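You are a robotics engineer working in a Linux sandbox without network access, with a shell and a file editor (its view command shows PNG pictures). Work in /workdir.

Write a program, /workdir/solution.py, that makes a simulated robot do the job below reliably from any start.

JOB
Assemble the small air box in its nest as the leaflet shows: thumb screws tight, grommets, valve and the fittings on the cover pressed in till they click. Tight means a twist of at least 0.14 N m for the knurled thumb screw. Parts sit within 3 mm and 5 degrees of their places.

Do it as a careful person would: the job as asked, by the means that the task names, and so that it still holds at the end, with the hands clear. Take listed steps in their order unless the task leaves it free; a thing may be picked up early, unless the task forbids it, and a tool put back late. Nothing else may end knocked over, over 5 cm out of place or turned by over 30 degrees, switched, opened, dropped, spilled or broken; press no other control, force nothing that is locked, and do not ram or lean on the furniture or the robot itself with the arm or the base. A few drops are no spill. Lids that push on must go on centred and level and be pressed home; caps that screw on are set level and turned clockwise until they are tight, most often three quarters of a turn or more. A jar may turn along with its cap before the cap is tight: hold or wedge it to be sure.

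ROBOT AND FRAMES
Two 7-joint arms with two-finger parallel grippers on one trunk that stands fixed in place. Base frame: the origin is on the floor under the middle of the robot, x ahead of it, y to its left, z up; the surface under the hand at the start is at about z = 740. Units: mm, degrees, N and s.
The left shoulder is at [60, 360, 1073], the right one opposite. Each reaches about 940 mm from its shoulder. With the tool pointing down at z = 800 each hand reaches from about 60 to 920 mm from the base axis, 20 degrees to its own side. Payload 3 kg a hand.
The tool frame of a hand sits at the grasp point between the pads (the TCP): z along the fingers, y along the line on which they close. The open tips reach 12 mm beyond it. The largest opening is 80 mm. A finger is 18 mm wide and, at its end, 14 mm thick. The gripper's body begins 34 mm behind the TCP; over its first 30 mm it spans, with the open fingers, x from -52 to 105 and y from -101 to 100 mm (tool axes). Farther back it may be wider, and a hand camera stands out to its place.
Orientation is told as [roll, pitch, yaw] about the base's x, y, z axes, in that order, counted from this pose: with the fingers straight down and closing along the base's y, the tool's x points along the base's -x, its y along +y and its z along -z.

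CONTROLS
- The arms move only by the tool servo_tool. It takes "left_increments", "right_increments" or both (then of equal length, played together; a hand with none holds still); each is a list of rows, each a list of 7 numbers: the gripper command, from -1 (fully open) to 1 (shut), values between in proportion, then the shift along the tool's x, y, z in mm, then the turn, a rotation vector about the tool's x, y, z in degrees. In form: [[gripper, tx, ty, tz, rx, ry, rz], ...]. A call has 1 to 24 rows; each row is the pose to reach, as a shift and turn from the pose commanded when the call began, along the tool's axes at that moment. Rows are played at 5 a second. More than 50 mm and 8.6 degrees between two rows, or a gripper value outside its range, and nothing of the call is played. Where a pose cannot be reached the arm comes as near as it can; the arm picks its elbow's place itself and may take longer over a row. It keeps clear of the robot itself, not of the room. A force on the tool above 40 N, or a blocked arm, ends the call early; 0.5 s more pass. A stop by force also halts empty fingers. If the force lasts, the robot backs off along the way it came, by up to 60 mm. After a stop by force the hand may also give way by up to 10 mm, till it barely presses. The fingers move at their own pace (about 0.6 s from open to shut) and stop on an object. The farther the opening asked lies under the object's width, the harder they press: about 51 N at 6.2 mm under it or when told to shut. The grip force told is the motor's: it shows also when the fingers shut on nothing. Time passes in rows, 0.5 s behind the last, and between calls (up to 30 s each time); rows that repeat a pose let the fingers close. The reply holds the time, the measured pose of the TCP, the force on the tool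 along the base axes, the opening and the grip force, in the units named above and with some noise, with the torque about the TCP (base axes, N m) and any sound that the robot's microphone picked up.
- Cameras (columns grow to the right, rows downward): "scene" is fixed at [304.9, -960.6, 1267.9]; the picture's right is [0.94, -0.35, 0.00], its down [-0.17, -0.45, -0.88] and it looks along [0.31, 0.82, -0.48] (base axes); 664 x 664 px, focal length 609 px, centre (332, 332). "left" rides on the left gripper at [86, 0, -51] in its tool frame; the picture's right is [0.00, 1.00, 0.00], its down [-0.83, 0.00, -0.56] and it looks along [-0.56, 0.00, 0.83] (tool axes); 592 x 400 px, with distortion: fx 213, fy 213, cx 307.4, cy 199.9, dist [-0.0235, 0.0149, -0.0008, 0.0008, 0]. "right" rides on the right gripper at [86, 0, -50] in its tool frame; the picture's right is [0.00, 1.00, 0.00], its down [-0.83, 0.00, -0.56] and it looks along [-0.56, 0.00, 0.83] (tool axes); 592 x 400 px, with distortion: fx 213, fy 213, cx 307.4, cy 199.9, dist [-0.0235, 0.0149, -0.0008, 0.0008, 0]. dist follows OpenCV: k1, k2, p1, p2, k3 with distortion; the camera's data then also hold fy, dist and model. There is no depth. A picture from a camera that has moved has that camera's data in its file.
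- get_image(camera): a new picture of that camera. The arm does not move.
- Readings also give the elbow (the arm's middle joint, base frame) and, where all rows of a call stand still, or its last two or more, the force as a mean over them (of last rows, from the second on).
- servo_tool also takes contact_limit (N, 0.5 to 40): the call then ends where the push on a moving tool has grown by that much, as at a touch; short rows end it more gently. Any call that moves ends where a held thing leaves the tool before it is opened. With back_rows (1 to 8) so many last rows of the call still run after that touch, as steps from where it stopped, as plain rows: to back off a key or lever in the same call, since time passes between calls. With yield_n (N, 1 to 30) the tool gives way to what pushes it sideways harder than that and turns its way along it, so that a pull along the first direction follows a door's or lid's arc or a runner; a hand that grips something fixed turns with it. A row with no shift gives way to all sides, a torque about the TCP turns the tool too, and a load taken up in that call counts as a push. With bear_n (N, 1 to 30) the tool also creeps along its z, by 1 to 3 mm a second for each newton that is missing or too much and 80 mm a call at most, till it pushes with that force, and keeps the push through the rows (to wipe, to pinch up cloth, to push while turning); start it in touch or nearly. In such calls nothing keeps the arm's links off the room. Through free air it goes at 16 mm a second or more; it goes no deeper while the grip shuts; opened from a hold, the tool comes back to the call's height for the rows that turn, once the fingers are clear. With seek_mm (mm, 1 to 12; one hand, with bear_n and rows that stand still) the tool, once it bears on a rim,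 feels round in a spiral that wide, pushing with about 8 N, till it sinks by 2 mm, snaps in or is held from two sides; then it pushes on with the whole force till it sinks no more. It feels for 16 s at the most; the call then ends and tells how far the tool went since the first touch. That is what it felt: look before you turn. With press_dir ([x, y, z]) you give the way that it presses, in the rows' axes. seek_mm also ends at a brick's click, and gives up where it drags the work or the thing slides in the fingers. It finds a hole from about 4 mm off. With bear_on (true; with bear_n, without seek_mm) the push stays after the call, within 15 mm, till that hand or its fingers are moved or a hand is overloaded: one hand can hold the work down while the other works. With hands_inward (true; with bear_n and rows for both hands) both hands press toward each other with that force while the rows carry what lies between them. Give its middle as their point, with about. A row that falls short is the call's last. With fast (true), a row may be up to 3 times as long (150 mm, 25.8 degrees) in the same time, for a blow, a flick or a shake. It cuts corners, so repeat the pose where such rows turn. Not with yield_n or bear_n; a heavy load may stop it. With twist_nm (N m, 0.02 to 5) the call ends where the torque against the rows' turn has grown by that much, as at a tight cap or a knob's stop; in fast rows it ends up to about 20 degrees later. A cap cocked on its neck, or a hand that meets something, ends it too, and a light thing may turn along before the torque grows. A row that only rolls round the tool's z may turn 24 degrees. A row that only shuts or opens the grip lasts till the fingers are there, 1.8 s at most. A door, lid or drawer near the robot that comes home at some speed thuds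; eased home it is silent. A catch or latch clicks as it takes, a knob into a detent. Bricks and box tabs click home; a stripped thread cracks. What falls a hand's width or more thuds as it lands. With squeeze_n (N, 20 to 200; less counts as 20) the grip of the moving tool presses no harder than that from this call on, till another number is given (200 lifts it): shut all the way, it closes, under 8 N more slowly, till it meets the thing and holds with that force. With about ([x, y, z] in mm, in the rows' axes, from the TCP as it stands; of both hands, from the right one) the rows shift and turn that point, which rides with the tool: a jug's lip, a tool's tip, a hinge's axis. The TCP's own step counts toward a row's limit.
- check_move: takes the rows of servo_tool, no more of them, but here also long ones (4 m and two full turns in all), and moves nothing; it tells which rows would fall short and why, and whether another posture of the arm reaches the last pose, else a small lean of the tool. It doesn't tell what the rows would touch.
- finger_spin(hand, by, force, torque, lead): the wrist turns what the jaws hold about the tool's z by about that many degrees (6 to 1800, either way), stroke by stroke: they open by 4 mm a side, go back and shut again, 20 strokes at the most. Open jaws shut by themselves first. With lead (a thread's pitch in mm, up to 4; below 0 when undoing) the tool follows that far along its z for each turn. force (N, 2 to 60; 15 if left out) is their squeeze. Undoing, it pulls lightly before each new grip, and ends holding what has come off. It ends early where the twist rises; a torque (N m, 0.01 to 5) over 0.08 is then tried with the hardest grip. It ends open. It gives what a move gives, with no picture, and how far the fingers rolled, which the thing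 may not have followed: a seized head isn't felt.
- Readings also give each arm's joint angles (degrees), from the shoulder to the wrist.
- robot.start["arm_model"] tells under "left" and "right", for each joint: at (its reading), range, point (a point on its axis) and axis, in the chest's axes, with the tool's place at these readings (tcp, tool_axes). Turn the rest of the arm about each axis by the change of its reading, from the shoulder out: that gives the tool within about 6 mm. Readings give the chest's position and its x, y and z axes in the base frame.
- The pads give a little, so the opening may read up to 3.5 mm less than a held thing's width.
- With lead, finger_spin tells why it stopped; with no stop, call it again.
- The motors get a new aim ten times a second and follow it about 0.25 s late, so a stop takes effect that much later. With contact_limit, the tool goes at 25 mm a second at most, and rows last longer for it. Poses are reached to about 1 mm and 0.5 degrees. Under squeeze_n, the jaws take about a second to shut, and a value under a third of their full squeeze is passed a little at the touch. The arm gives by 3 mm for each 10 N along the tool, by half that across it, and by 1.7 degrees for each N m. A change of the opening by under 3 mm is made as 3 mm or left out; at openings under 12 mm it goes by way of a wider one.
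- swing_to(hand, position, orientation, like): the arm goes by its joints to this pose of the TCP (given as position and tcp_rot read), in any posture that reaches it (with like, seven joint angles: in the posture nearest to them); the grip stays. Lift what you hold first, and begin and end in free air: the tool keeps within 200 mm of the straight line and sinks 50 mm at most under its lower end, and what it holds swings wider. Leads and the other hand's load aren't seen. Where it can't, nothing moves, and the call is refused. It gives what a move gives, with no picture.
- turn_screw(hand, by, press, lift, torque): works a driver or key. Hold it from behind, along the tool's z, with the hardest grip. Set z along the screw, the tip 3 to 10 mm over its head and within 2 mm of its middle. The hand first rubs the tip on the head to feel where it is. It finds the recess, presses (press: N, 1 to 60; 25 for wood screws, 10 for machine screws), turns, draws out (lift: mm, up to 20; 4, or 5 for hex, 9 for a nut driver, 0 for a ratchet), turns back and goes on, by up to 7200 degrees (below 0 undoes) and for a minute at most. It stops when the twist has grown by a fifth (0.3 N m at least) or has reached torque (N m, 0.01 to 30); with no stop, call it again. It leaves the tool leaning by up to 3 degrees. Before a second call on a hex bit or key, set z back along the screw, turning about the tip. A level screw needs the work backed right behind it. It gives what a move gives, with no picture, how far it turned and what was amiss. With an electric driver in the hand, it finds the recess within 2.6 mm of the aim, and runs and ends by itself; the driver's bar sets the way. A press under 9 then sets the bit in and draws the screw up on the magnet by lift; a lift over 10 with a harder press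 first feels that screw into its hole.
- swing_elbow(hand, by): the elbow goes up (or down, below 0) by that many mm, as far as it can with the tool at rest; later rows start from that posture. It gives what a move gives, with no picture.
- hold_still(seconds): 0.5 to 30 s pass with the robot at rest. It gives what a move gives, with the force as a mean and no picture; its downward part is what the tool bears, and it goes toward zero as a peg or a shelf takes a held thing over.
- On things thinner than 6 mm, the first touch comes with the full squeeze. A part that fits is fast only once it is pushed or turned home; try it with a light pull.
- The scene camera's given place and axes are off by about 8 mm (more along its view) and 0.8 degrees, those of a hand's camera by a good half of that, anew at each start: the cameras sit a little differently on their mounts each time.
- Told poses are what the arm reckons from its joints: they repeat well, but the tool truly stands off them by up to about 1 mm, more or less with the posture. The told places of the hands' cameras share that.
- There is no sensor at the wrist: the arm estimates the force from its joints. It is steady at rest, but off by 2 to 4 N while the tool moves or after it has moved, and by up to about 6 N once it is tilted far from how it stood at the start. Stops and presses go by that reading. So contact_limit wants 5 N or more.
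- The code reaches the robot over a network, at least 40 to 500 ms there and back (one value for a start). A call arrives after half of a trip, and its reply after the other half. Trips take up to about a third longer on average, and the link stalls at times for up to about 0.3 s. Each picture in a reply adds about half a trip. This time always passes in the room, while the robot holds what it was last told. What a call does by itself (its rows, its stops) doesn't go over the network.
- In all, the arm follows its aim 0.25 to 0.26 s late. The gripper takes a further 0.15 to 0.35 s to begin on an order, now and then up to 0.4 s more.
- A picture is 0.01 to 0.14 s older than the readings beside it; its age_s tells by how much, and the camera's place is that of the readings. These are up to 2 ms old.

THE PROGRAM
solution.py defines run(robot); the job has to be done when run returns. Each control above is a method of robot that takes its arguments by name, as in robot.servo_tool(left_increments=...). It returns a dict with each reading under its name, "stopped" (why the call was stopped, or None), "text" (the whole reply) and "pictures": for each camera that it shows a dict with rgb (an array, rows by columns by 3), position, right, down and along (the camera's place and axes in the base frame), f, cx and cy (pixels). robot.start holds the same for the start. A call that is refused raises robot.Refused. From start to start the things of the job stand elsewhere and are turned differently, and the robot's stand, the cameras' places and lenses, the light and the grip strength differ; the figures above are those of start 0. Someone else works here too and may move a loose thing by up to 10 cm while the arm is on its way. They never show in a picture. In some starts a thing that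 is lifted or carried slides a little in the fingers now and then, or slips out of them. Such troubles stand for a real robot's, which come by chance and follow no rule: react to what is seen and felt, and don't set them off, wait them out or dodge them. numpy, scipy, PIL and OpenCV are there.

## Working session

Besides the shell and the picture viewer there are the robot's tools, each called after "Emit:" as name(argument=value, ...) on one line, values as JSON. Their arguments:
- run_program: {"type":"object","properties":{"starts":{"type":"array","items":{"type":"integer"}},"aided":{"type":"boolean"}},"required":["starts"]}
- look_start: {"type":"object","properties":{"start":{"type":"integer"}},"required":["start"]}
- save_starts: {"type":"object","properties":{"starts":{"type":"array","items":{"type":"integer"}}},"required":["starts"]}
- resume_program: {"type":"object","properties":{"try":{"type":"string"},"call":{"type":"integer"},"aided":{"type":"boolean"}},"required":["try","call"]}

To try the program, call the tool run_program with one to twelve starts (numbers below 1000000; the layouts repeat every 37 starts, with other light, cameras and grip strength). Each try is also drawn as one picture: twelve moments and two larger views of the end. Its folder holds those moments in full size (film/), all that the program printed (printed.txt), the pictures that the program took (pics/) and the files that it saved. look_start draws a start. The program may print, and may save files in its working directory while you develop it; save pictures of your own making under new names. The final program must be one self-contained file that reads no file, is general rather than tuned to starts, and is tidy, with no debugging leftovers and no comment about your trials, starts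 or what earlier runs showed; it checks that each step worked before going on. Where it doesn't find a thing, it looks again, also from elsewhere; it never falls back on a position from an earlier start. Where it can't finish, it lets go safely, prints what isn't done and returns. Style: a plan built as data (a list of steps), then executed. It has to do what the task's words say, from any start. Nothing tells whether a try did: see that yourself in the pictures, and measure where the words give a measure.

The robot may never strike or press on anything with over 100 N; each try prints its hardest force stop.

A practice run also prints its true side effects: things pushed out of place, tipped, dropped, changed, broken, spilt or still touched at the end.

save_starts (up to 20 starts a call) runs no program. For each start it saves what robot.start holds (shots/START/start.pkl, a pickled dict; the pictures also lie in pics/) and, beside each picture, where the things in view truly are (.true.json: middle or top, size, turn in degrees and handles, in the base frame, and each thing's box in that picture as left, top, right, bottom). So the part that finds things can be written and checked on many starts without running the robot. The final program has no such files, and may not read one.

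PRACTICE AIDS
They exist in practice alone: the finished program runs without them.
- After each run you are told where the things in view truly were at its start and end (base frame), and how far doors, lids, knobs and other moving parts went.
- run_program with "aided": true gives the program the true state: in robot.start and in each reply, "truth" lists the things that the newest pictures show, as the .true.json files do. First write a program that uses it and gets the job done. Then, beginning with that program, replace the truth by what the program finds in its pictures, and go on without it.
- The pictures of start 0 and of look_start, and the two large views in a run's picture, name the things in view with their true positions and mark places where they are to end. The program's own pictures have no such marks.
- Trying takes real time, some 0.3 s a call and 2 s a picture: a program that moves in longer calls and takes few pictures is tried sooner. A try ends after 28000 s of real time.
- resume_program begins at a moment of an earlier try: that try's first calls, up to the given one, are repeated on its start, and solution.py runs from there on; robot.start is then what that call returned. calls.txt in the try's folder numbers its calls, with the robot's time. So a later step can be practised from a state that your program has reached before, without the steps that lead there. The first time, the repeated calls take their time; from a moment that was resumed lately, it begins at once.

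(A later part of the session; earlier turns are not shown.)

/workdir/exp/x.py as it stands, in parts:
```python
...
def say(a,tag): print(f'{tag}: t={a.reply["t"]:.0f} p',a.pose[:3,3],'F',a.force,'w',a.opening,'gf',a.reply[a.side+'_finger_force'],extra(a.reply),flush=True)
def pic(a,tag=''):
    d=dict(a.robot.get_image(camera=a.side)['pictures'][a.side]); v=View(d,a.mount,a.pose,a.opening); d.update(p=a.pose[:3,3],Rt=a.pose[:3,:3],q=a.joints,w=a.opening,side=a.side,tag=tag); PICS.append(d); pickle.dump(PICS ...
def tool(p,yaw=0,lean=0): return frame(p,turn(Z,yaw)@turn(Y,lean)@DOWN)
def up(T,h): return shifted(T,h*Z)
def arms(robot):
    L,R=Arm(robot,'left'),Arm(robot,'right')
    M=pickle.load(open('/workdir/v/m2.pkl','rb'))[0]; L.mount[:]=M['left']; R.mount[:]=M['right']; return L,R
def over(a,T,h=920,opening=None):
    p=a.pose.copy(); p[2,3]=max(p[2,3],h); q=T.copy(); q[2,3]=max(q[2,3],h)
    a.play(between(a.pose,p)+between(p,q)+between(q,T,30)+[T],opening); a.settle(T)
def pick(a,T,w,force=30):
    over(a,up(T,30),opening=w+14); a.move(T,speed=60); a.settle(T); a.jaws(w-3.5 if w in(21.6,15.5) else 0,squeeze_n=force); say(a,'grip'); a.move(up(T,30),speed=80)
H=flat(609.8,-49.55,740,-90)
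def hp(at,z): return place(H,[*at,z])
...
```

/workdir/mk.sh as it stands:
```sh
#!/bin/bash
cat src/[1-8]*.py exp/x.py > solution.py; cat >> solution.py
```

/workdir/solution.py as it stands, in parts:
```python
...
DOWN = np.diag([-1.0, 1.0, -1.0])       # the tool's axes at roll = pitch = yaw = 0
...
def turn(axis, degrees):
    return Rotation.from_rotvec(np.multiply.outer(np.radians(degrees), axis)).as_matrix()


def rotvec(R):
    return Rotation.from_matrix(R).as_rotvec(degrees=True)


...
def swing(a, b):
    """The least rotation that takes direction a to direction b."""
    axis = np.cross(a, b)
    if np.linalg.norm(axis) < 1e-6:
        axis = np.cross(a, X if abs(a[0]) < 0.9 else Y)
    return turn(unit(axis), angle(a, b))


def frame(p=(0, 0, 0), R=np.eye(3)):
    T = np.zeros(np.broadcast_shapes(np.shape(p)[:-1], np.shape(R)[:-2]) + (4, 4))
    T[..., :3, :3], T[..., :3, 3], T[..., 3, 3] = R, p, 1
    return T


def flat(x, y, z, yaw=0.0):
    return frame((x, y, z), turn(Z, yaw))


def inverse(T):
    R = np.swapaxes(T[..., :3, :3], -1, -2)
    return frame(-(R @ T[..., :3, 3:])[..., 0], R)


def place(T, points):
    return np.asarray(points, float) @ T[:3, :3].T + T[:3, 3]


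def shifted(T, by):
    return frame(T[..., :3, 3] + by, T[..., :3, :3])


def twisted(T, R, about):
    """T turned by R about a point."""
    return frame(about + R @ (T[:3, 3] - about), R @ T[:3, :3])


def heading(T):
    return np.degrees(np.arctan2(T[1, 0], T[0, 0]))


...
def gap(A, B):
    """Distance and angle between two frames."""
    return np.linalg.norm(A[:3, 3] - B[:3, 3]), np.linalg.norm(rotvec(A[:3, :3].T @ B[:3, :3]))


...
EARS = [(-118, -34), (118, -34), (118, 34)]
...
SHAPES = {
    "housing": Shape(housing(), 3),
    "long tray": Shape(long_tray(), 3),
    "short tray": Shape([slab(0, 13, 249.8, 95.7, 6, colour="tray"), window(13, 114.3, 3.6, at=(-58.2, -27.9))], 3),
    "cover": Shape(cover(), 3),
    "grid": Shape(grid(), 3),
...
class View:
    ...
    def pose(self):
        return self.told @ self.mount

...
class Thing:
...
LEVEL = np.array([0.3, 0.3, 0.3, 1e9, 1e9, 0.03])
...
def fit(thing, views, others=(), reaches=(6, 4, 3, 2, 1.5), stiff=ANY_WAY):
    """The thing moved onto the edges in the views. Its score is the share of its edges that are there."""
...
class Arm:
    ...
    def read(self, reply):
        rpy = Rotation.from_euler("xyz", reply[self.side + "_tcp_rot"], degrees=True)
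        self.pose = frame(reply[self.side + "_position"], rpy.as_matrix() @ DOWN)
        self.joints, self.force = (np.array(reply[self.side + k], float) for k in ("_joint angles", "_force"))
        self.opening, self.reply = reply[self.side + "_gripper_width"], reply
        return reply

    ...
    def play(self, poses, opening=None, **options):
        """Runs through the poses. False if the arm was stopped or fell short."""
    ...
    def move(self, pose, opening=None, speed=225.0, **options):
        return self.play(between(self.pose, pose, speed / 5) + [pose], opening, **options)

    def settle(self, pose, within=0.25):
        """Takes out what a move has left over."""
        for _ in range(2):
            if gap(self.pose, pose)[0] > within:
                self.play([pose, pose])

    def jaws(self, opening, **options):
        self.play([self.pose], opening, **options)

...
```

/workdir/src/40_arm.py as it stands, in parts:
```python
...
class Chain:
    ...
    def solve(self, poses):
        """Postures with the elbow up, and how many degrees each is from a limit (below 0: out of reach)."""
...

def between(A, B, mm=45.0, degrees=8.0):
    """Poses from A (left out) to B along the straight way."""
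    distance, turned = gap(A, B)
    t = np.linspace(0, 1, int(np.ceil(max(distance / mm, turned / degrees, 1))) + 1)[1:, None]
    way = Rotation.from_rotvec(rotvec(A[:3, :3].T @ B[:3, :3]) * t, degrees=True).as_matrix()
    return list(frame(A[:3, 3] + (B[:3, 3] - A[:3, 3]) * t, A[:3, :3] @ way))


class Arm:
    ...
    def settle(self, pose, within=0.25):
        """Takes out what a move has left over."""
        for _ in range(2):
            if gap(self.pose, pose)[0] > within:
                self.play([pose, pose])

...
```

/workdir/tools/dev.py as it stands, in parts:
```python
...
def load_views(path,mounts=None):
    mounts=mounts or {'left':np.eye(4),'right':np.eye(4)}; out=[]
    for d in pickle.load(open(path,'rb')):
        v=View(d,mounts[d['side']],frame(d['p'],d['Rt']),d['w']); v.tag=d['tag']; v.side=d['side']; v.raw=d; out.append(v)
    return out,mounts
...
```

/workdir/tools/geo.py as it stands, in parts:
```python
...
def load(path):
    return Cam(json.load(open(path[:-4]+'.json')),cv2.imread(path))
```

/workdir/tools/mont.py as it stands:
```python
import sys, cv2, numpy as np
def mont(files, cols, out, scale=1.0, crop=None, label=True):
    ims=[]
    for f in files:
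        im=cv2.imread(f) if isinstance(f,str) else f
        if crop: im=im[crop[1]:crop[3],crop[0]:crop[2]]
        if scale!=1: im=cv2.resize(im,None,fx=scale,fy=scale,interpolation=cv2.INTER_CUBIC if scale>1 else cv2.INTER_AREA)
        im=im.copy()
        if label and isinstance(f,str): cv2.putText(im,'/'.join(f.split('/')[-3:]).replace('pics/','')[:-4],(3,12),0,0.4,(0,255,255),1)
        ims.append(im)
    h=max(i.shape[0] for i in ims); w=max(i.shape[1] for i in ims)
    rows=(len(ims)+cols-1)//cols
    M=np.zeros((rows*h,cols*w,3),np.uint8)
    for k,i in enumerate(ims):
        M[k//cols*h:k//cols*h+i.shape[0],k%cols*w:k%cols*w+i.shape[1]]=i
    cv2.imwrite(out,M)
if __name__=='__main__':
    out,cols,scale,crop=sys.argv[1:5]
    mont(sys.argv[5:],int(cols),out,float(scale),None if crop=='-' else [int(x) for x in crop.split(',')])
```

Emit:
run_program(starts=[0])

```text
start 0: the program ran to its end; ended at 159 s after 105 calls; force stops 1, the hardest at 40 N; side effects: none; picture: runs/010_start0/film.png
truly, at the start (base frame, mm): water baffle middle [625.0, -568.0, 751.0], turned -74.0 degrees; support grid middle [715.0, 354.0, 744.0], turned -97.0 degrees; small filter element middle [417.0, 272.0, 758.0], turned -96.0 degrees; small air box cover middle [539.0, -384.0, 769.0], turned 116.0 degrees; brass bush middle [491.0, -80.0, 752.0], turned 118.0 degrees; brass bush middle [933.0, -365.0, 752.0], turned 106.0 degrees; brass bush middle [645.0, -215.0, 752.0], turned 102.0 degrees; flow straightener middle [809.0, -306.0, 766.0], turned -20.0 degrees; mounting grommet middle [715.0, 353.0, 758.0], turned -49.0 degrees; mounting grommet middle [523.0, 140.0, 749.0], turned 106.0 degrees; mounting grommet middle [818.0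, -208.0, 759.0], turned 173.0 degrees; knurled thumb screw middle [592.0, 156.0, 748.0], turned -2.0 degrees; knurled thumb screw middle [537.0, 214.0, 748.0], turned 150.0 degrees; knurled thumb screw middle [715.0, -87.0, 751.0], turned 80.0 degrees; knurled thumb screw middle [798.0, -122.0, 765.0], turned -90.0 degrees; drain valve middle [625.0, 108.0, 749.0], turned -91.0 degrees
truly, at the end (base frame, mm): water baffle middle [610.0, -31.0, 762.0], turned -90.0 degrees; support grid middle [715.0, 354.0, 744.0], turned -97.0 degrees; small filter element middle [417.0, 272.0, 758.0], turned -96.0 degrees; small air box cover middle [539.0, -384.0, 769.0], turned 116.0 degrees; brass bush middle [576.0, 69.0, 771.0], turned -5.0 degrees; brass bush middle [933.0, -365.0, 752.0], turned 106.0 degrees; brass bush middle [645.0, -215.0, 752.0], turned 102.0 degrees; flow straightener middle [809.0, -306.0, 766.0], turned -20.0 degrees; mounting grommet middle [576.0, 68.0, 766.0], turned 113.0 degrees; mounting grommet middle [818.0, -208.0, 759.0], turned 173.0 degrees; knurled thumb screw middle [592.0, 156.0, 748.0], turned -2.0 degrees; knurled thumb screw middle [537.0, 214.0, 748.0], turned 150.0 degrees; knurled thumb screw middle [715.0, -87.0, 751.0], turned 80.0 degrees; knurled thumb screw middle [798.0, -122.0, 765.0], turned -90.0 degrees; drain valve middle [588.0, 6.0, 761.0], turned -90.0 degrees; blanking bung middle [748.0, -321.0, 764.0], turned -155.0 degrees
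grip: t=15 p [523.6 139.7 762.9] F [0.4 1.2 0.8] w 18.1 gf 2.6 {}
[610.5 -48.3 739.2] 0.4684031095226283
seat [576.5  69.7 777.4]
lower: t=27 p [576.9  69.6 780.9] F [ 1.1 -0.3  1.5] w 20.0 gf 15.8 {'stopped': "stopped in row 11 (left hand): the force on the tool changed by as much as was asked; the commanded pose now lies on the row's line, as far along as the tool got"}
bear15: t=29 p [577.   69.4 780.6] F [-2.1  1.7 15. ] w 20.0 gf 15.7 {}
bear30: t=32 p [577.2  69.  778.5] F [-8.   6.4 30.7] w 20.0 gf 15.4 {}
touch: t=43 p [576.9  69.7 788.9] F [-0.3  1.4  5.6] w 0.0 gf 9.1 {}
press: t=46 p [576.7  70.1 787.4] F [-8.8  6.8 29.7] w 0.0 gf 9.2 {'heard': 'snap'}
grip: t=58 p [490.5 -80.  770.4] F [0.9 0.4 1.2] w 12.8 gf 30.2 {}
seat [576.5  69.7 784.8]
lower: t=66 p [576.6  70.6 805.2] F [0.4 0.4 0.8] w 12.8 gf 30.1 {'stopped': "stopped in row 4 (left hand): the force on the tool changed by as much as was asked; the commanded pose now lies on the row's line, as far along as the tool got"}
bear15: t=69 p [577.1  69.2 804.4] F [-1.8 -0.4 14.7] w 12.8 gf 29.8 {}
bear30: t=72 p [577.2  69.5 787.5] F [-6.8  2.6 29.9] w 12.8 gf 29.8 {}
touch: t=83 p [577.3  69.2 795.6] F [-1.5  1.5  6.7] w 0.0 gf 39.0 {}
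press: t=85 p [577.5  69.2 795.5] F [-8.3  6.6 30.3] w 0.0 gf 39.2 {}
grip: t=97 p [624.7 107.8 763.2] F [-0.5  0.4 -0.4] w 14.4 gf 21.0 {}
[609.9 -48.7 739.7] 0.4621653478593482
seat [587.8   7.2 774. ]
lower: t=109 p [588.2   7.  780.2] F [ 1.1  0.7 -0.4] w 14.8 gf 24.2 {'stopped': "stopped in row 8 (left hand): the force on the tool changed by as much as was asked; the commanded pose now lies on the row's line, as far along as the tool got"}
touch: t=119 p [588.2   6.6 788.6] F [-1.1 -0.4  5.2] w 0.0 gf 27.9 {}
press: t=120 p [588.3   6.9 782.7] F [0.7 1.  1.3] w 0.1 gf 0.5 {'stopped': 'stopped in row 4 (left hand): the force on the tool passed its limit at 40 N (the readings are from after the stop); the commanded pose is now the measured one', 'heard': 'snap'}
grip: t=137 p [ 625.1 -568.   765.3] F [0.8 0.3 0.6] w 11.3 gf 23.8 {}
[609.2 -49.6 740.3] 0.5069700441066536
seat [609.2 -31.6 775.8]
lower: t=153 p [609.5 -31.4 776.1] F [ 1.7 -0.6  1.5] w 11.2 gf 29.7 {'stopped': "stopped in row 22 (right hand): the force on the tool changed by as much as was asked; the commanded pose now lies on the row's line, as far along as the tool got"}
bear15: t=156 p [610.1 -31.2 776.1] F [-1.5 -4.7 15.6] w 11.2 gf 30.0 {}
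```

```bash
cd /workdir; cat > tools/show.py <<'E'
from dev import *
# show.py run [cols scale crop]
V,_=load_views(glob.glob(f'runs/{sys.argv[1]}*/views.pkl')[0])
cols=int(sys.argv[2]) if len(sys.argv)>2 else 4; s=float(sys.argv[3]) if len(sys.argv)>3 else 2; c=[int(x) for x in (sys.argv[4] if len(sys.argv)>4 else '210,170,410,340').split(',')]
ims=[]
for v in V:
    im=cv2.resize((255*(v.rgb[c[1]:c[3],c[0]:c[2],::-1]/255.)**0.65).astype('u1'),None,fx=s,fy=s,interpolation=cv2.INTER_CUBIC); cv2.putText(im,v.tag,(3,14),0,0.5,(0,0,255),1); ims.append(im)
mont(ims,cols,'v/a.png')
E
python3 tools/show.py 010
```

```text
(no output)
```

View /workdir/v/a.png

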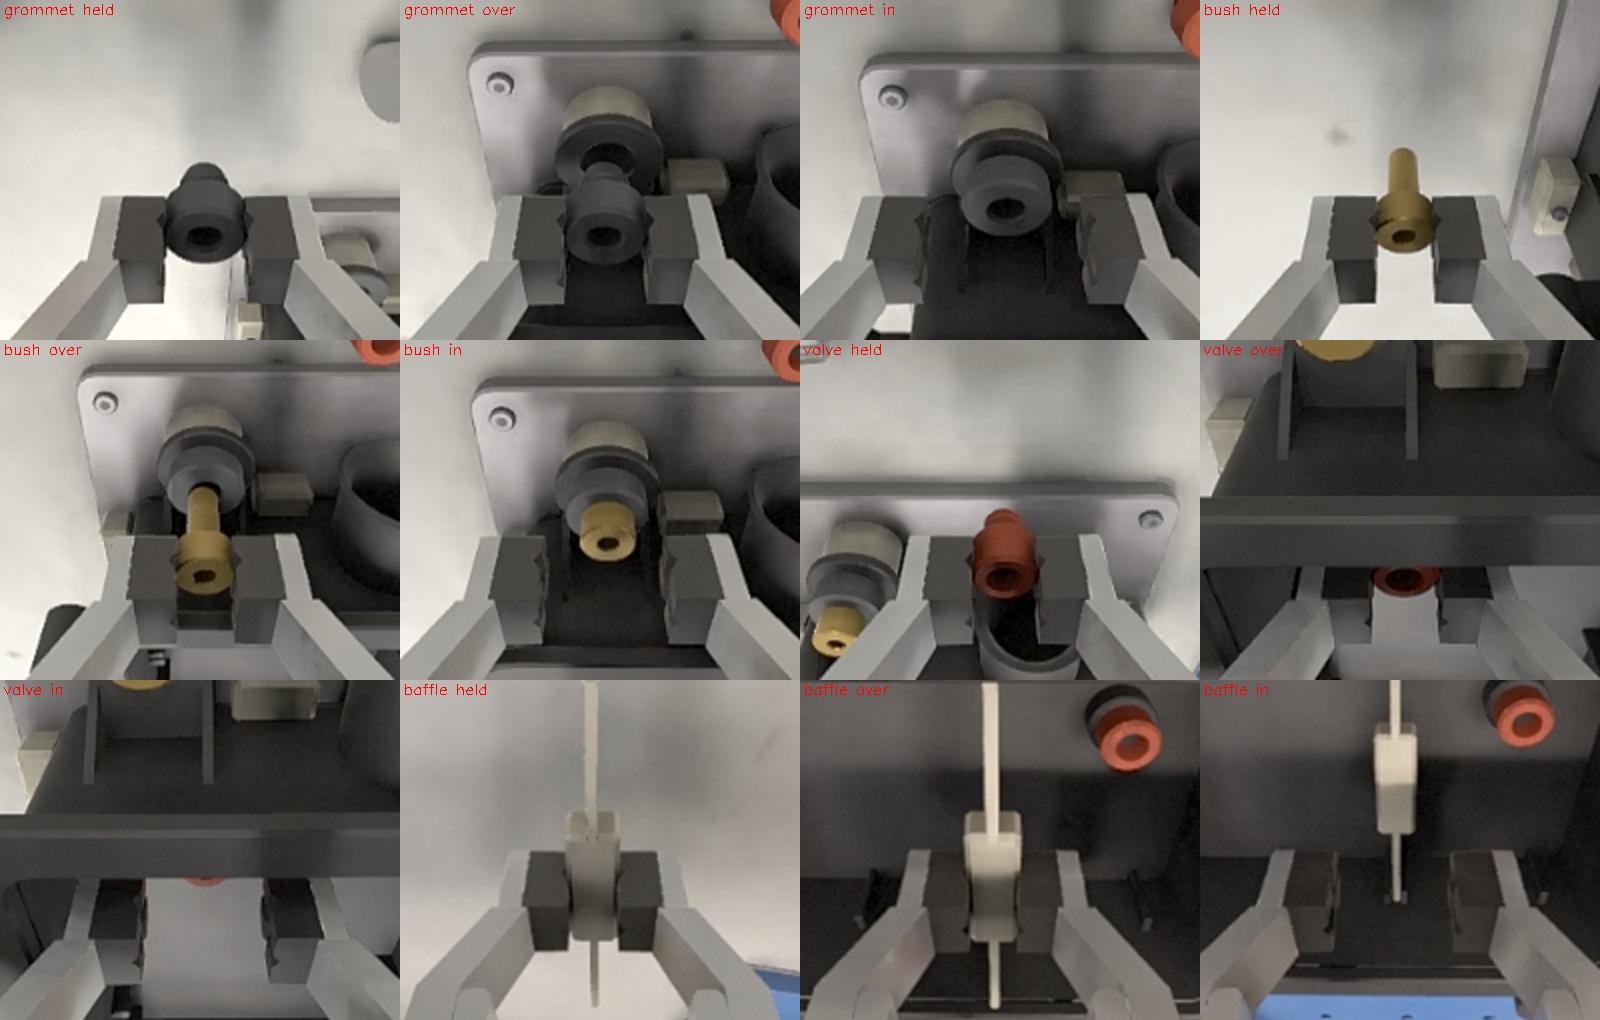

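```bash
cd /workdir; tail -3 runs/010_start0/calls.txt
python3 - <<'E'
s=open('/workdir/exp/x.py').read()
s=s.replace("def arms(robot):\n","def arms(robot):\n    robot.start={**pickle.load(open('/workdir/shots/0/start.pkl','rb')),**robot.start}\n")
s+='''
def house(a,v,kind='housing',T=H):
    h=fit(Thing(kind,SHAPES[kind],T),[v],stiff=LEVEL); print(kind,h.pose[:3,3],'yaw %.2f'%heading(h.pose),'%.2f'%h.score); return h.pose
def held(a,v,kind,T):
    h=fit(Thing(kind,SHAPES[kind],T),[v]); print('held',kind,h.pose[:3,3]-T[:3,3],rotvec(h.pose[:3,:3]@T[:3,:3].T),'%.2f'%h.score); return h.pose
'''
open('/workdir/exp/x.py','w').write(s)
E
./mk.sh <<'E'
def run(robot):
    L,R=arms(robot)
    over(R,tool((400,-520,1000)))
    pick(L,tool((715,353,749+23.5),-90),21.6)
    T=tool(hp(EARS[1],17+23.5),90)
    over(L,up(T,16)); v=pic(L,'grommet over'); h=house(L,v)
    T=shifted(T,h[:3,3]-H[:3,3]); L.settle(up(T,16))
    L.move(up(T,-3),speed=8,contact_limit=6); say(L,'lower')
    L.jaws(36); L.move(up(L.pose,25)); pic(L,'grommet in')
    P=up(T,-5.5+12); L.move(up(P,10),0); L.play([L.pose]*8,bear_n=6); say(L,'touch')
    for n in(12,18,24,30): L.play([L.pose]*5,bear_n=n); say(L,'press%d'%n)
    L.move(up(L.pose,30))
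    for kind,P,g,w,z in(('grid',flat(715,354,740,-97),13,10.7,33.3),('filter',flat(417,272,740,-96),36,10.5,42)):
        G=tool(P[:3,3]+g*Z,heading(P)); pick(L,G,w); rel=inverse(G)@P
        S=H@flat(0,0,z); T=S@inverse(rel); hov=up(T,72-z)
        over(L,hov); v=pic(L,kind+' over'); h=house(L,v); rel=inverse(L.pose)@held(L,v,kind,L.pose@rel)
        T=flat(*h[:2,3],h[2,3]+z,-90)@inverse(rel); print('seat',T[:3,3]); L.move(up(T,72-z)); L.settle(up(T,72-z))
        L.move(up(T,-5),speed=10,contact_limit=6); say(L,'lower')
        L.play([L.pose]*8,bear_n=12); say(L,'bear')
        L.jaws(28); L.move(up(L.pose,60)); v=pic(L,kind+' in'); house(L,v,kind,S)
    over(L,tool((400,400,1000)))
    P=flat(538.5,-383.2,740,116); G=tool(place(P,[46,0,52]),116-90); pick(R,G,44,50); rel=inverse(G)@P
    S=H@flat(0,0,62); T=S@inverse(rel); print(heading(T))
    a=up(R.pose,120); R.move(a); b=twisted(a,turn(Z,100),a[:3,3]); b=twisted(a,turn(Z,77),a[:3,3]); R.move(b)
    over(R,up(T,25)); v=pic(R,'cover over'); rel=inverse(R.pose)@held(R,v,'cover',R.pose@rel); print(R.joints)
    T=S@inverse(rel); print('seat',T[:3,3]); R.move(up(T,12)); R.settle(up(T,12))
    R.move(up(T,-5),speed=8,contact_limit=6); say(R,'lower')
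    R.play([R.pose]*8,bear_n=12); say(R,'bear'); R.play([R.pose]*8,bear_n=25); say(R,'bear')
    R.jaws(62); R.move(up(R.pose,40)); v=pic(R,'cover in'); house(R,v,'cover',S)
    for yaw in(0,90):
        over(R,tool((610,-50,940),yaw),940); v=pic(R,'cover'); house(R,v,'cover',S)
E
```

```text
103 157.7 s servo_tool
104 158.7 s servo_tool
105 158.9 s get_image
```

Emit:
resume_program(try="010_start0", call=105)

```text
start 0: the program crashed; ended at 209 s after 28 calls; force stops 1, the hardest at 40 N; side effects: none; picture: runs/011_start0/film.png
truly, at the start (base frame, mm): water baffle middle [625.0, -568.0, 751.0], turned -74.0 degrees; support grid middle [715.0, 354.0, 744.0], turned -97.0 degrees; small filter element middle [417.0, 272.0, 758.0], turned -96.0 degrees; small air box cover middle [539.0, -384.0, 769.0], turned 116.0 degrees; brass bush middle [491.0, -80.0, 752.0], turned 118.0 degrees; brass bush middle [933.0, -365.0, 752.0], turned 106.0 degrees; brass bush middle [645.0, -215.0, 752.0], turned 102.0 degrees; flow straightener middle [809.0, -306.0, 766.0], turned -20.0 degrees; mounting grommet middle [715.0, 353.0, 758.0], turned -49.0 degrees; mounting grommet middle [523.0, 140.0, 749.0], turned 106.0 degrees; mounting grommet middle [818.0, -208.0, 759.0], turned 173.0 degrees; knurled thumb screw middle [592.0, 156.0, 748.0], turned -2.0 degrees; knurled thumb screw middle [537.0, 214.0, 748.0], turned 150.0 degrees; knurled thumb screw middle [715.0, -87.0, 751.0], turned 80.0 degrees; knurled thumb screw middle [798.0, -122.0, 765.0], turned -90.0 degrees; drain valve middle [625.0, 108.0, 749.0], turned -91.0 degrees
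truly, at the end (base frame, mm): water baffle middle [610.0, -32.0, 762.0], turned -90.0 degrees; small filter element middle [417.0, 272.0, 758.0], turned -96.0 degrees; small air box cover middle [539.0, -384.0, 769.0], turned 116.0 degrees; brass bush middle [933.0, -365.0, 752.0], turned 106.0 degrees; brass bush middle [645.0, -215.0, 752.0], turned 102.0 degrees; flow straightener middle [809.0, -306.0, 766.0], turned -20.0 degrees; mounting grommet middle [576.0, -169.0, 766.0], turned 131.0 degrees; mounting grommet middle [818.0, -208.0, 759.0], turned 173.0 degrees; knurled thumb screw middle [715.0, -87.0, 751.0], turned 80.0 degrees; knurled thumb screw middle [798.0, -122.0, 765.0], turned -90.0 degrees; drain valve middle [588.0, 5.0, 761.0], turned -90.0 degrees; blanking bung middle [748.0, -321.0, 764.0], turned -155.0 degrees; air temperature sensor middle [786.0, -248.0, 755.0], turned -90.0 degrees; breather elbow middle [885.0, -409.0, 748.0], turned -125.0 degrees; outlet dust cap middle [754.0, -385.0, 767.0], turned -157.0 degrees; small air box housing middle [610.0, -51.0, 775.0], turned -90.0 degrees
grip: t=174 p [715.2 353.2 772.7] F [1.1 0.2 1.1] w 18.8 gf 3.9 {}
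housing [609.2 -49.6 740.1] yaw -89.83 0.43
lower: t=192 p [ 575.6 -167.9  782.3] F [ 1.2 -0.3  0.7] w 21.1 gf 24.8 {'stopped': "stopped in row 13 (left hand): the force on the tool changed by as much as was asked; the commanded pose now lies on the row's line, as far along as the tool got"}
touch: t=199 p [ 575.4 -168.3  789.3] F [0.2 1.2 5.6] w 0.0 gf 6.9 {}
press12: t=200 p [ 575.9 -168.7  789.2] F [-2.   3.4 12.5] w 0.0 gf 7.1 {}
press18: t=202 p [ 576.2 -168.9  789.1] F [-4.1  5.3 18.1] w 0.0 gf 7.5 {}
press24: t=204 p [ 576.4 -168.9  789.1] F [-3.9  5.7 23.5] w 0.0 gf 7.4 {}
press30: t=205 p [ 575.9 -168.6  787.9] F [-9.4  8.7 30.2] w 0.0 gf 7.2 {'heard': 'snap'}
Traceback (most recent call last):
  File "solution.py", line 668, in run
    G=tool(P[:3,3]+g*Z,heading(P)); pick(L,G,w); rel=inverse(G)@P
                                    ~~~~^^^^^^^
  File "solution.py", line 643, in pick
    over(a,up(T,30),opening=w+14); a.move(T,speed=60); a.settle(T); a.jaws(w-3.5 if w in(21.6,15.5) else 0,squeeze_n=force); say(a,'grip'); a.move(up(T,30),speed=80)
    ~~~~^^^^^^^^^^^^^^^^^^^^^^^^^
  File "solution.py", line 641, in over
    a.play(between(a.pose,p)+between(p,q)+between(q,T,30)+[T],opening); a.settle(T)
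                                                                        ~~~~~~~~^^^
  File "solution.py", line 618, in settle
    self.play([pose, pose])
    ~~~~~~~~~^^^^^^^^^^^^^^
  File "solution.py", line 606, in play
    reply = self.read(self.robot.servo_tool(**self.rows(poses[first:first + 24]), **options))
                      ~~~~~~~~~~~~~~~~~~~~~^^^^^^^^^^^^^^^^^^^^^^^^^^^^^^^^^^^^^^^^^^^^^^^^^
Refused: row 1 steps farther than a row can; nothing moved
```

```bash
cd /workdir; python3 - <<'E'
s=open('src/40_arm.py').read()
s=s.replace('''

def between(A, B''','''
    def attitude(self, pose, wrist):
        """The tool's lean as a rotation vector, and its yaw on the winding that a wrist angle gives."""
        lean = swing(-Z, pose[:3, 2])
        yaw, out = heading(lean.T @ pose[:3, :3] @ DOWN), pose[:3, 3] - self.points[0]
        near = np.degrees(np.arctan2(out[1], out[0])) + wrist * np.sign(self.axes[6, 2])
        return np.r_[rotvec(lean), near + (yaw - near + 180) % 360 - 180]

    def sweep(self, A, wrist, B):
        """Poses from A (left out) to B that keep the wrist within its range."""
        a, b = self.attitude(A, wrist), self.attitude(B, self.solve(B[None])[0][0, 6])
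        count = max(gap(A, B)[0] / 45, np.hypot(np.linalg.norm((b - a)[:3]), b[3] - a[3]) / 7.5, 1)
        t = np.linspace(0, 1, int(np.ceil(count)) + 1)[1:, None]
        way = a + (b - a) * t
        return list(frame(A[:3, 3] + (B[:3, 3] - A[:3, 3]) * t,
                          Rotation.from_rotvec(way[:, :3], degrees=True).as_matrix() @ turn(Z, way[:, 3]) @ DOWN))


def between(A, B''')
s=s.replace('''            if gap(self.pose, pose)[0] > within:
                self.play([pose, pose])''','''            if gap(self.pose, pose)[0] > within:
                self.move(pose)''')
open('src/40_arm.py','w').write(s)
s=open('exp/x.py').read()
s=s.replace("between(p,q)+","a.chain.sweep(p,a.joints[6],q)+")
s=s.replace("    a.play(between(a.pose,p)","    print('room',a.chain.solve(T[None])[1]) if a.chain.solve(T[None])[1][0]<8 else 0\n    a.play(between(a.pose,p)")
open('exp/x.py','w').write(s)
E
sed -n '/^def run/,$p' solution.py > exp/e2.py; python3 - <<'E'
s=open('/workdir/exp/e2.py').read()
s=s.replace("    a=up(R.pose,120); R.move(a); b=twisted(a,turn(Z,100),a[:3,3]); b=twisted(a,turn(Z,77),a[:3,3]); R.move(b)\n","")
s=s.replace("116-90)","116+90-360+360)").replace("116+90-360+360","116-90")
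open('/workdir/exp/e2.py','w').write(s)
E
./mk.sh < exp/e2.py
```

```text
(no output)
```

Emit:
resume_program(try="010_start0", call=105)

```text
start 0: the program ran to its end; ended at 332 s after 99 calls; force stops 1, the hardest at 40 N; side effects: none; picture: runs/012_start0/film.png
truly, at the start (base frame, mm): water baffle middle [625.0, -568.0, 751.0], turned -74.0 degrees; support grid middle [715.0, 354.0, 744.0], turned -97.0 degrees; small filter element middle [417.0, 272.0, 758.0], turned -96.0 degrees; small air box cover middle [539.0, -384.0, 769.0], turned 116.0 degrees; brass bush middle [491.0, -80.0, 752.0], turned 118.0 degrees; brass bush middle [933.0, -365.0, 752.0], turned 106.0 degrees; brass bush middle [645.0, -215.0, 752.0], turned 102.0 degrees; flow straightener middle [809.0, -306.0, 766.0], turned -20.0 degrees; mounting grommet middle [715.0, 353.0, 758.0], turned -49.0 degrees; mounting grommet middle [523.0, 140.0, 749.0], turned 106.0 degrees; mounting grommet middle [818.0, -208.0, 759.0], turned 173.0 degrees; knurled thumb screw middle [592.0, 156.0, 748.0], turned -2.0 degrees; knurled thumb screw middle [537.0, 214.0, 748.0], turned 150.0 degrees; knurled thumb screw middle [715.0, -87.0, 751.0], turned 80.0 degrees; knurled thumb screw middle [798.0, -122.0, 765.0], turned -90.0 degrees; drain valve middle [625.0, 108.0, 749.0], turned -91.0 degrees
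truly, at the end (base frame, mm): small filter element middle [609.0, -51.0, 802.0], turned -90.0 degrees; small air box cover middle [612.0, -49.0, 837.0], turned -90.0 degrees; brass bush middle [576.0, 68.0, 771.0], turned -5.0 degrees; brass bush middle [933.0, -365.0, 752.0], turned 106.0 degrees; brass bush middle [645.0, -215.0, 752.0], turned 102.0 degrees; flow straightener middle [809.0, -306.0, 766.0], turned -20.0 degrees; mounting grommet middle [576.0, -168.0, 766.0], turned 131.0 degrees; mounting grommet middle [576.0, 68.0, 766.0], turned 113.0 degrees; mounting grommet middle [818.0, -208.0, 759.0], turned 173.0 degrees; knurled thumb screw middle [592.0, 156.0, 748.0], turned -2.0 degrees; knurled thumb screw middle [537.0, 214.0, 748.0], turned 151.0 degrees; knurled thumb screw middle [715.0, -87.0, 751.0], turned 80.0 degrees; knurled thumb screw middle [798.0, -122.0, 765.0], turned -90.0 degrees; blanking bung middle [748.0, -321.0, 764.0], turned -155.0 degrees; air temperature sensor middle [786.0, -248.0, 755.0], turned -90.0 degrees; breather elbow middle [885.0, -409.0, 748.0], turned -125.0 degrees
ousing [609.1 -48.6 739.6] yaw -89.75 0.43
lower: t=193 p [ 575.8 -166.6  782. ] F [1.9 1.5 1.4] w 21.1 gf 25.6 {'stopped': "stopped in row 13 (left hand): the force on the tool changed by as much as was asked; the commanded pose now lies on the row's line, as far along as the tool got"}
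touch: t=200 p [ 574.8 -167.1  788.6] F [-0.9  2.8  6.5] w 0.0 gf 6.9 {}
press12: t=202 p [ 575.1 -167.5  788.5] F [-1.3  2.1 11.1] w 0.0 gf 6.2 {}
press18: t=203 p [ 575.3 -167.6  788.3] F [-3.9  4.9 18.4] w 0.0 gf 6.9 {}
press24: t=205 p [ 575.2 -167.7  788.1] F [-6.1  7.4 23.7] w 0.0 gf 7.0 {}
press30: t=207 p [ 575.2 -167.5  787.3] F [-9.6 13.5 30.3] w 0.0 gf 7.0 {'heard': 'snap'}
grip: t=223 p [715.  354.3 752.9] F [0.3 1.  0.6] w 11.3 gf 23.8 {}
housing [609.  -49.1 740.6] yaw -89.68 0.44
held grid [-0.5  0.5  0.1] [ 0.8  0.5 -0.2] 0.36
seat [609.4 -49.5 786.8]
lower: t=240 p [609.8 -49.5 786.2] F [ 0.3 -0.2  0.3] w 11.2 gf 30.5 {'stopped': "stopped in row 24 (left hand): the force on the tool changed by as much as was asked; the commanded pose now lies on the row's line, as far along as the tool got"}
bear: t=242 p [610.7 -49.9 786.2] F [-1.2  2.4 11.4] w 11.2 gf 29.8 {}
grid [610.2 -49.3 773.7] yaw -90.00 0.51
grip: t=257 p [418.1 272.8 776.4] F [-1.   1.   4.4] w 11.6 gf 22.3 {}
housing [609.2 -49.3 740.5] yaw -90.27 0.13
held filter [-0.3  0.8 -0.6] [0.2 0.4 0.1] 0.73
seat [609.2 -50.  819.1]
lower: t=272 p [609.5 -50.3 820.7] F [-0.3  0.5  1.2] w 11.6 gf 30.6 {'stopped': "stopped in row 18 (left hand): the force on the tool changed by as much as was asked; the commanded pose now lies on the row's line, as far along as the tool got"}
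bear: t=275 p [609.8 -50.7 820.6] F [-0.9  2.  11.1] w 11.6 gf 30.1 {}
filter [608.3 -49.4 784.2] yaw -90.08 0.73
grip: t=295 p [ 517.9 -341.6  792.1] F [0.1 0.1 0.6] w 45.6 gf 51.0 {}
8.3894389446339e-15
held cover [-0.5  0.8  0.7] [ 0.5  0.1 -0.1] 0.56
[  22.7   25.3    3.1  114.    -1.9   40.8 -153.1]
seat [610.3 -95.9 853.7]
lower: t=308 p [610.9 -95.7 859.9] F [ 0.2 -1.1  0.9] w 45.6 gf 50.9 {'stopped': "stopped in row 7 (right hand): the force on the tool changed by as much as was asked; the commanded pose now lies on the row's line, as far along as the tool got"}
bear: t=310 p [611.  -95.7 859.8] F [-2.  -2.9 10.7] w 45.6 gf 50.9 {}
bear: t=312 p [611.3 -95.5 859.7] F [-4.6 -4.6 23.8] w 45.6 gf 51.0 {}
cover [610.9 -49.9 805.2] yaw -90.03 0.37
cover [610.2 -48.9 808.3] yaw -89.85 0.44
cover [610.5 -48.8 807.7] yaw -90.19 0.47
```

```bash
cd /workdir; python3 tools/show.py 012 3 0.95 0,0,592,360; tail -1 runs/012_start0/calls.txt
```

```text
204 331.4 s get_image
```

View /workdir/v/a.png

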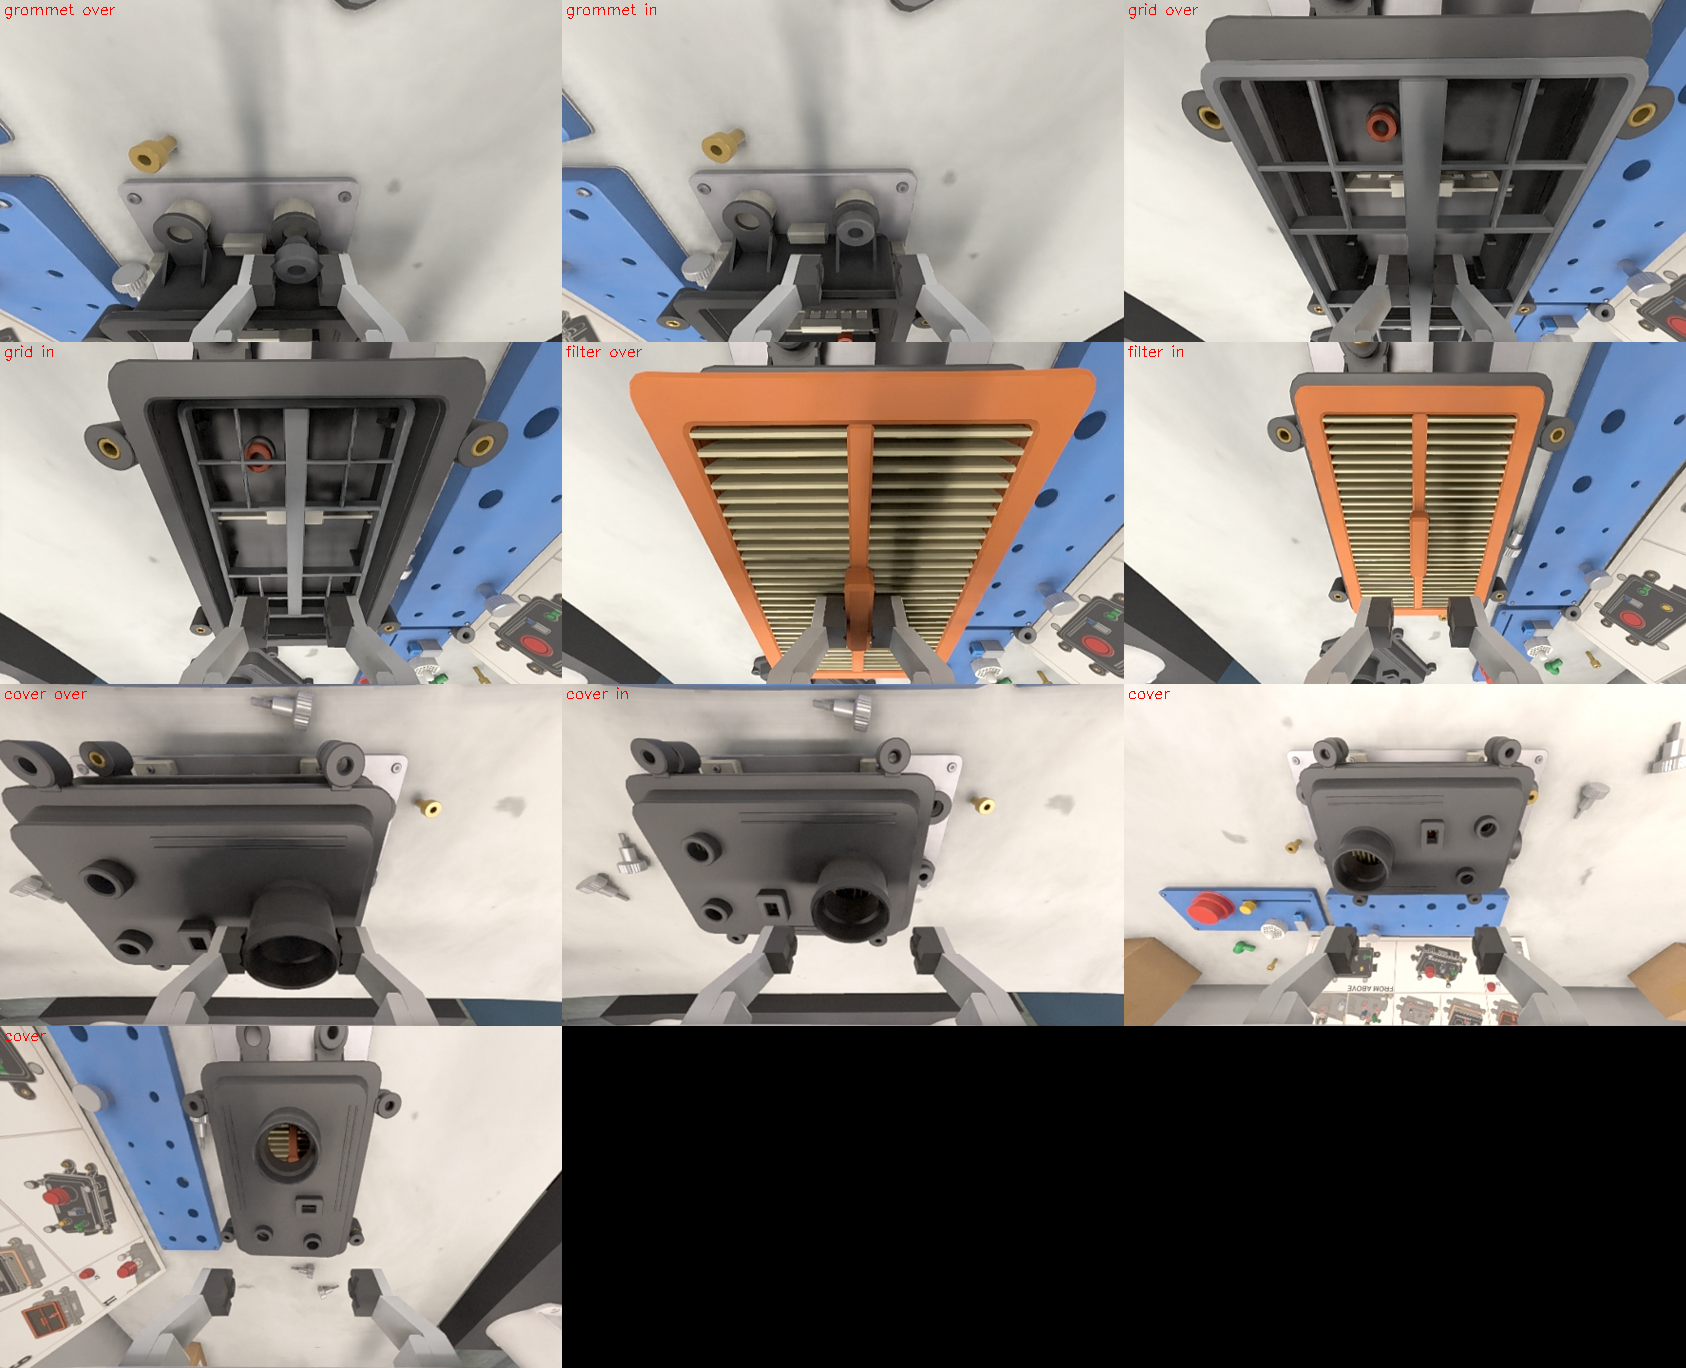

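```bash
cd /workdir; grep get_image runs/012_start0/calls.txt | tr '\n' ' '; ./mk.sh <<'E'
def run(robot):
    L,R=arms(robot)
    S=H@flat(0,0,62)
    def side(tag):
        for yaw,lean,c in((-90,-50,(610,130,825)),(-60,-50,(520,110,820))):
            Rm=turn(Z,yaw)@turn(Y,lean)@DOWN
            Rm=turn(Z,yaw+180)@turn(Y,50)@DOWN
            T=frame(np.array(c)-Rm@[86,0,-50],Rm); print(T[:3,3],L.chain.solve(T[None]))
            over(L,T,980); pic(L,tag)
    over(R,tool((400,-520,1000)))
    side('on')
    over(L,tool((500,300,1000)))
    G=tool(place(S,[46,0,52]),180); pick(R,G,44,50); R.move(up(G,90))
    side('lifted')
E
```

```text
10 16.1 s get_image 14 21.4 s get_image 22 35.4 s get_image 39 59.1 s get_image 43 64.6 s get_image 49 74.9 s get_image 66 98.4 s get_image 70 103.9 s get_image 76 111.2 s get_image 94 138.6 s get_image 98 145.8 s get_image 105 158.9 s get_image 119 187.7 s get_image 125 195.9 s get_image 145 231.4 s get_image 153 245.7 s get_image 165 264.6 s get_image 173 277.5 s get_image 188 304.2 s get_image 195 315.5 s get_image 200 325.2 s get_image 204 331.4 s get_image 
```

```bash
cd /workdir; ./mk.sh <<'E'
def run(robot):
    L,R=arms(robot)
    S=H@flat(0,0,62)
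    def side(tag):
        for yaw,lean,c in((-90,-45,(610,190,812)),(-60,-45,(500,150,812))):
            Rm=turn(Z,yaw)@turn(Y,lean)@DOWN
            T=frame(np.array(c)-Rm@[86,0,-50],Rm); print(T[:3,3],L.chain.solve(T[None]))
            over(L,T,930); pic(L,tag)
    over(R,tool((400,-520,1000)))
    side('on')
    L.move(shifted(L.pose,[-30,80,80]))
    G=tool(place(S,[46,0,58]),180); pick(R,G,44,50); R.move(shifted(G,[0,-30,70]))
    side('lifted')
E
```

```text
(no output)
```

Emit:
resume_program(try="012_start0", call=204)

```text
start 0: the program ran to its end; ended at 378 s after 27 calls; force stops 1, the hardest at 40 N; side effects: ab cover is still touched; picture: runs/013_start0/film.png
truly, at the start (base frame, mm): water baffle middle [625.0, -568.0, 751.0], turned -74.0 degrees; support grid middle [715.0, 354.0, 744.0], turned -97.0 degrees; small filter element middle [417.0, 272.0, 758.0], turned -96.0 degrees; small air box cover middle [539.0, -384.0, 769.0], turned 116.0 degrees; brass bush middle [491.0, -80.0, 752.0], turned 118.0 degrees; brass bush middle [933.0, -365.0, 752.0], turned 106.0 degrees; brass bush middle [645.0, -215.0, 752.0], turned 102.0 degrees; flow straightener middle [809.0, -306.0, 766.0], turned -20.0 degrees; mounting grommet middle [715.0, 353.0, 758.0], turned -49.0 degrees; mounting grommet middle [523.0, 140.0, 749.0], turned 106.0 degrees; mounting grommet middle [818.0, -208.0, 759.0], turned 173.0 degrees; knurled thumb screw middle [592.0, 156.0, 748.0], turned -2.0 degrees; knurled thumb screw middle [537.0, 214.0, 748.0], turned 150.0 degrees; knurled thumb screw middle [715.0, -87.0, 751.0], turned 80.0 degrees; knurled thumb screw middle [798.0, -122.0, 765.0], turned -90.0 degrees; drain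 valve middle [625.0, 108.0, 749.0], turned -91.0 degrees
truly, at the end (base frame, mm): small filter element middle [609.0, -51.0, 802.0], turned -90.0 degrees; small air box cover middle [613.0, -79.0, 907.0], turned -89.0 degrees; brass bush middle [576.0, 68.0, 771.0], turned -5.0 degrees; brass bush middle [933.0, -365.0, 752.0], turned 106.0 degrees; brass bush middle [645.0, -215.0, 752.0], turned 102.0 degrees; flow straightener middle [809.0, -306.0, 766.0], turned -20.0 degrees; mounting grommet middle [576.0, -168.0, 766.0], turned 131.0 degrees; mounting grommet middle [576.0, 68.0, 766.0], turned 113.0 degrees; mounting grommet middle [818.0, -208.0, 759.0], turned 173.0 degrees; knurled thumb screw middle [592.0, 156.0, 748.0], turned -2.0 degrees; knurled thumb screw middle [537.0, 214.0, 748.0], turned 151.0 degrees; knurled thumb screw middle [715.0, -87.0, 751.0], turned 80.0 degrees; knurled thumb screw middle [798.0, -122.0, 765.0], turned -90.0 degrees; blanking bung middle [748.0, -321.0, 764.0], turned -155.0 degrees; air temperature sensor middle [786.0, -248.0, 755.0], turned -90.0 degrees; breather elbow middle [885.0, -409.0, 748.0], turned -125.0 degrees
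[610.   93.8 837.5] (array([[   7.3,   31.3,   12.1,  116.6,   68.1,   39.7, -130.3]]), array([57.4]))
[548.1  66.7 837.5] (array([[-23.9,  43.8,  45.2, 140. , -15.9, -23.4, -39.3]]), array([9.6]))
grip: t=363 p [609.3 -95.7 859.5] F [ 1.2 -0.4  0.5] w 45.6 gf 51.4 {}
[610.   93.8 837.5] (array([[   7.3,   31.3,   12.1,  116.6,   68.1,   39.7, -130.3]]), array([57.4]))
[548.1  66.7 837.5] (array([[-23.9,  43.8,  45.2, 140. , -15.9, -23.4, -39.3]]), array([9.6]))
```

```bash
cd /workdir; python3 tools/show.py 013 2 2.4 140,40,480,290
```

```text
(no output)
```

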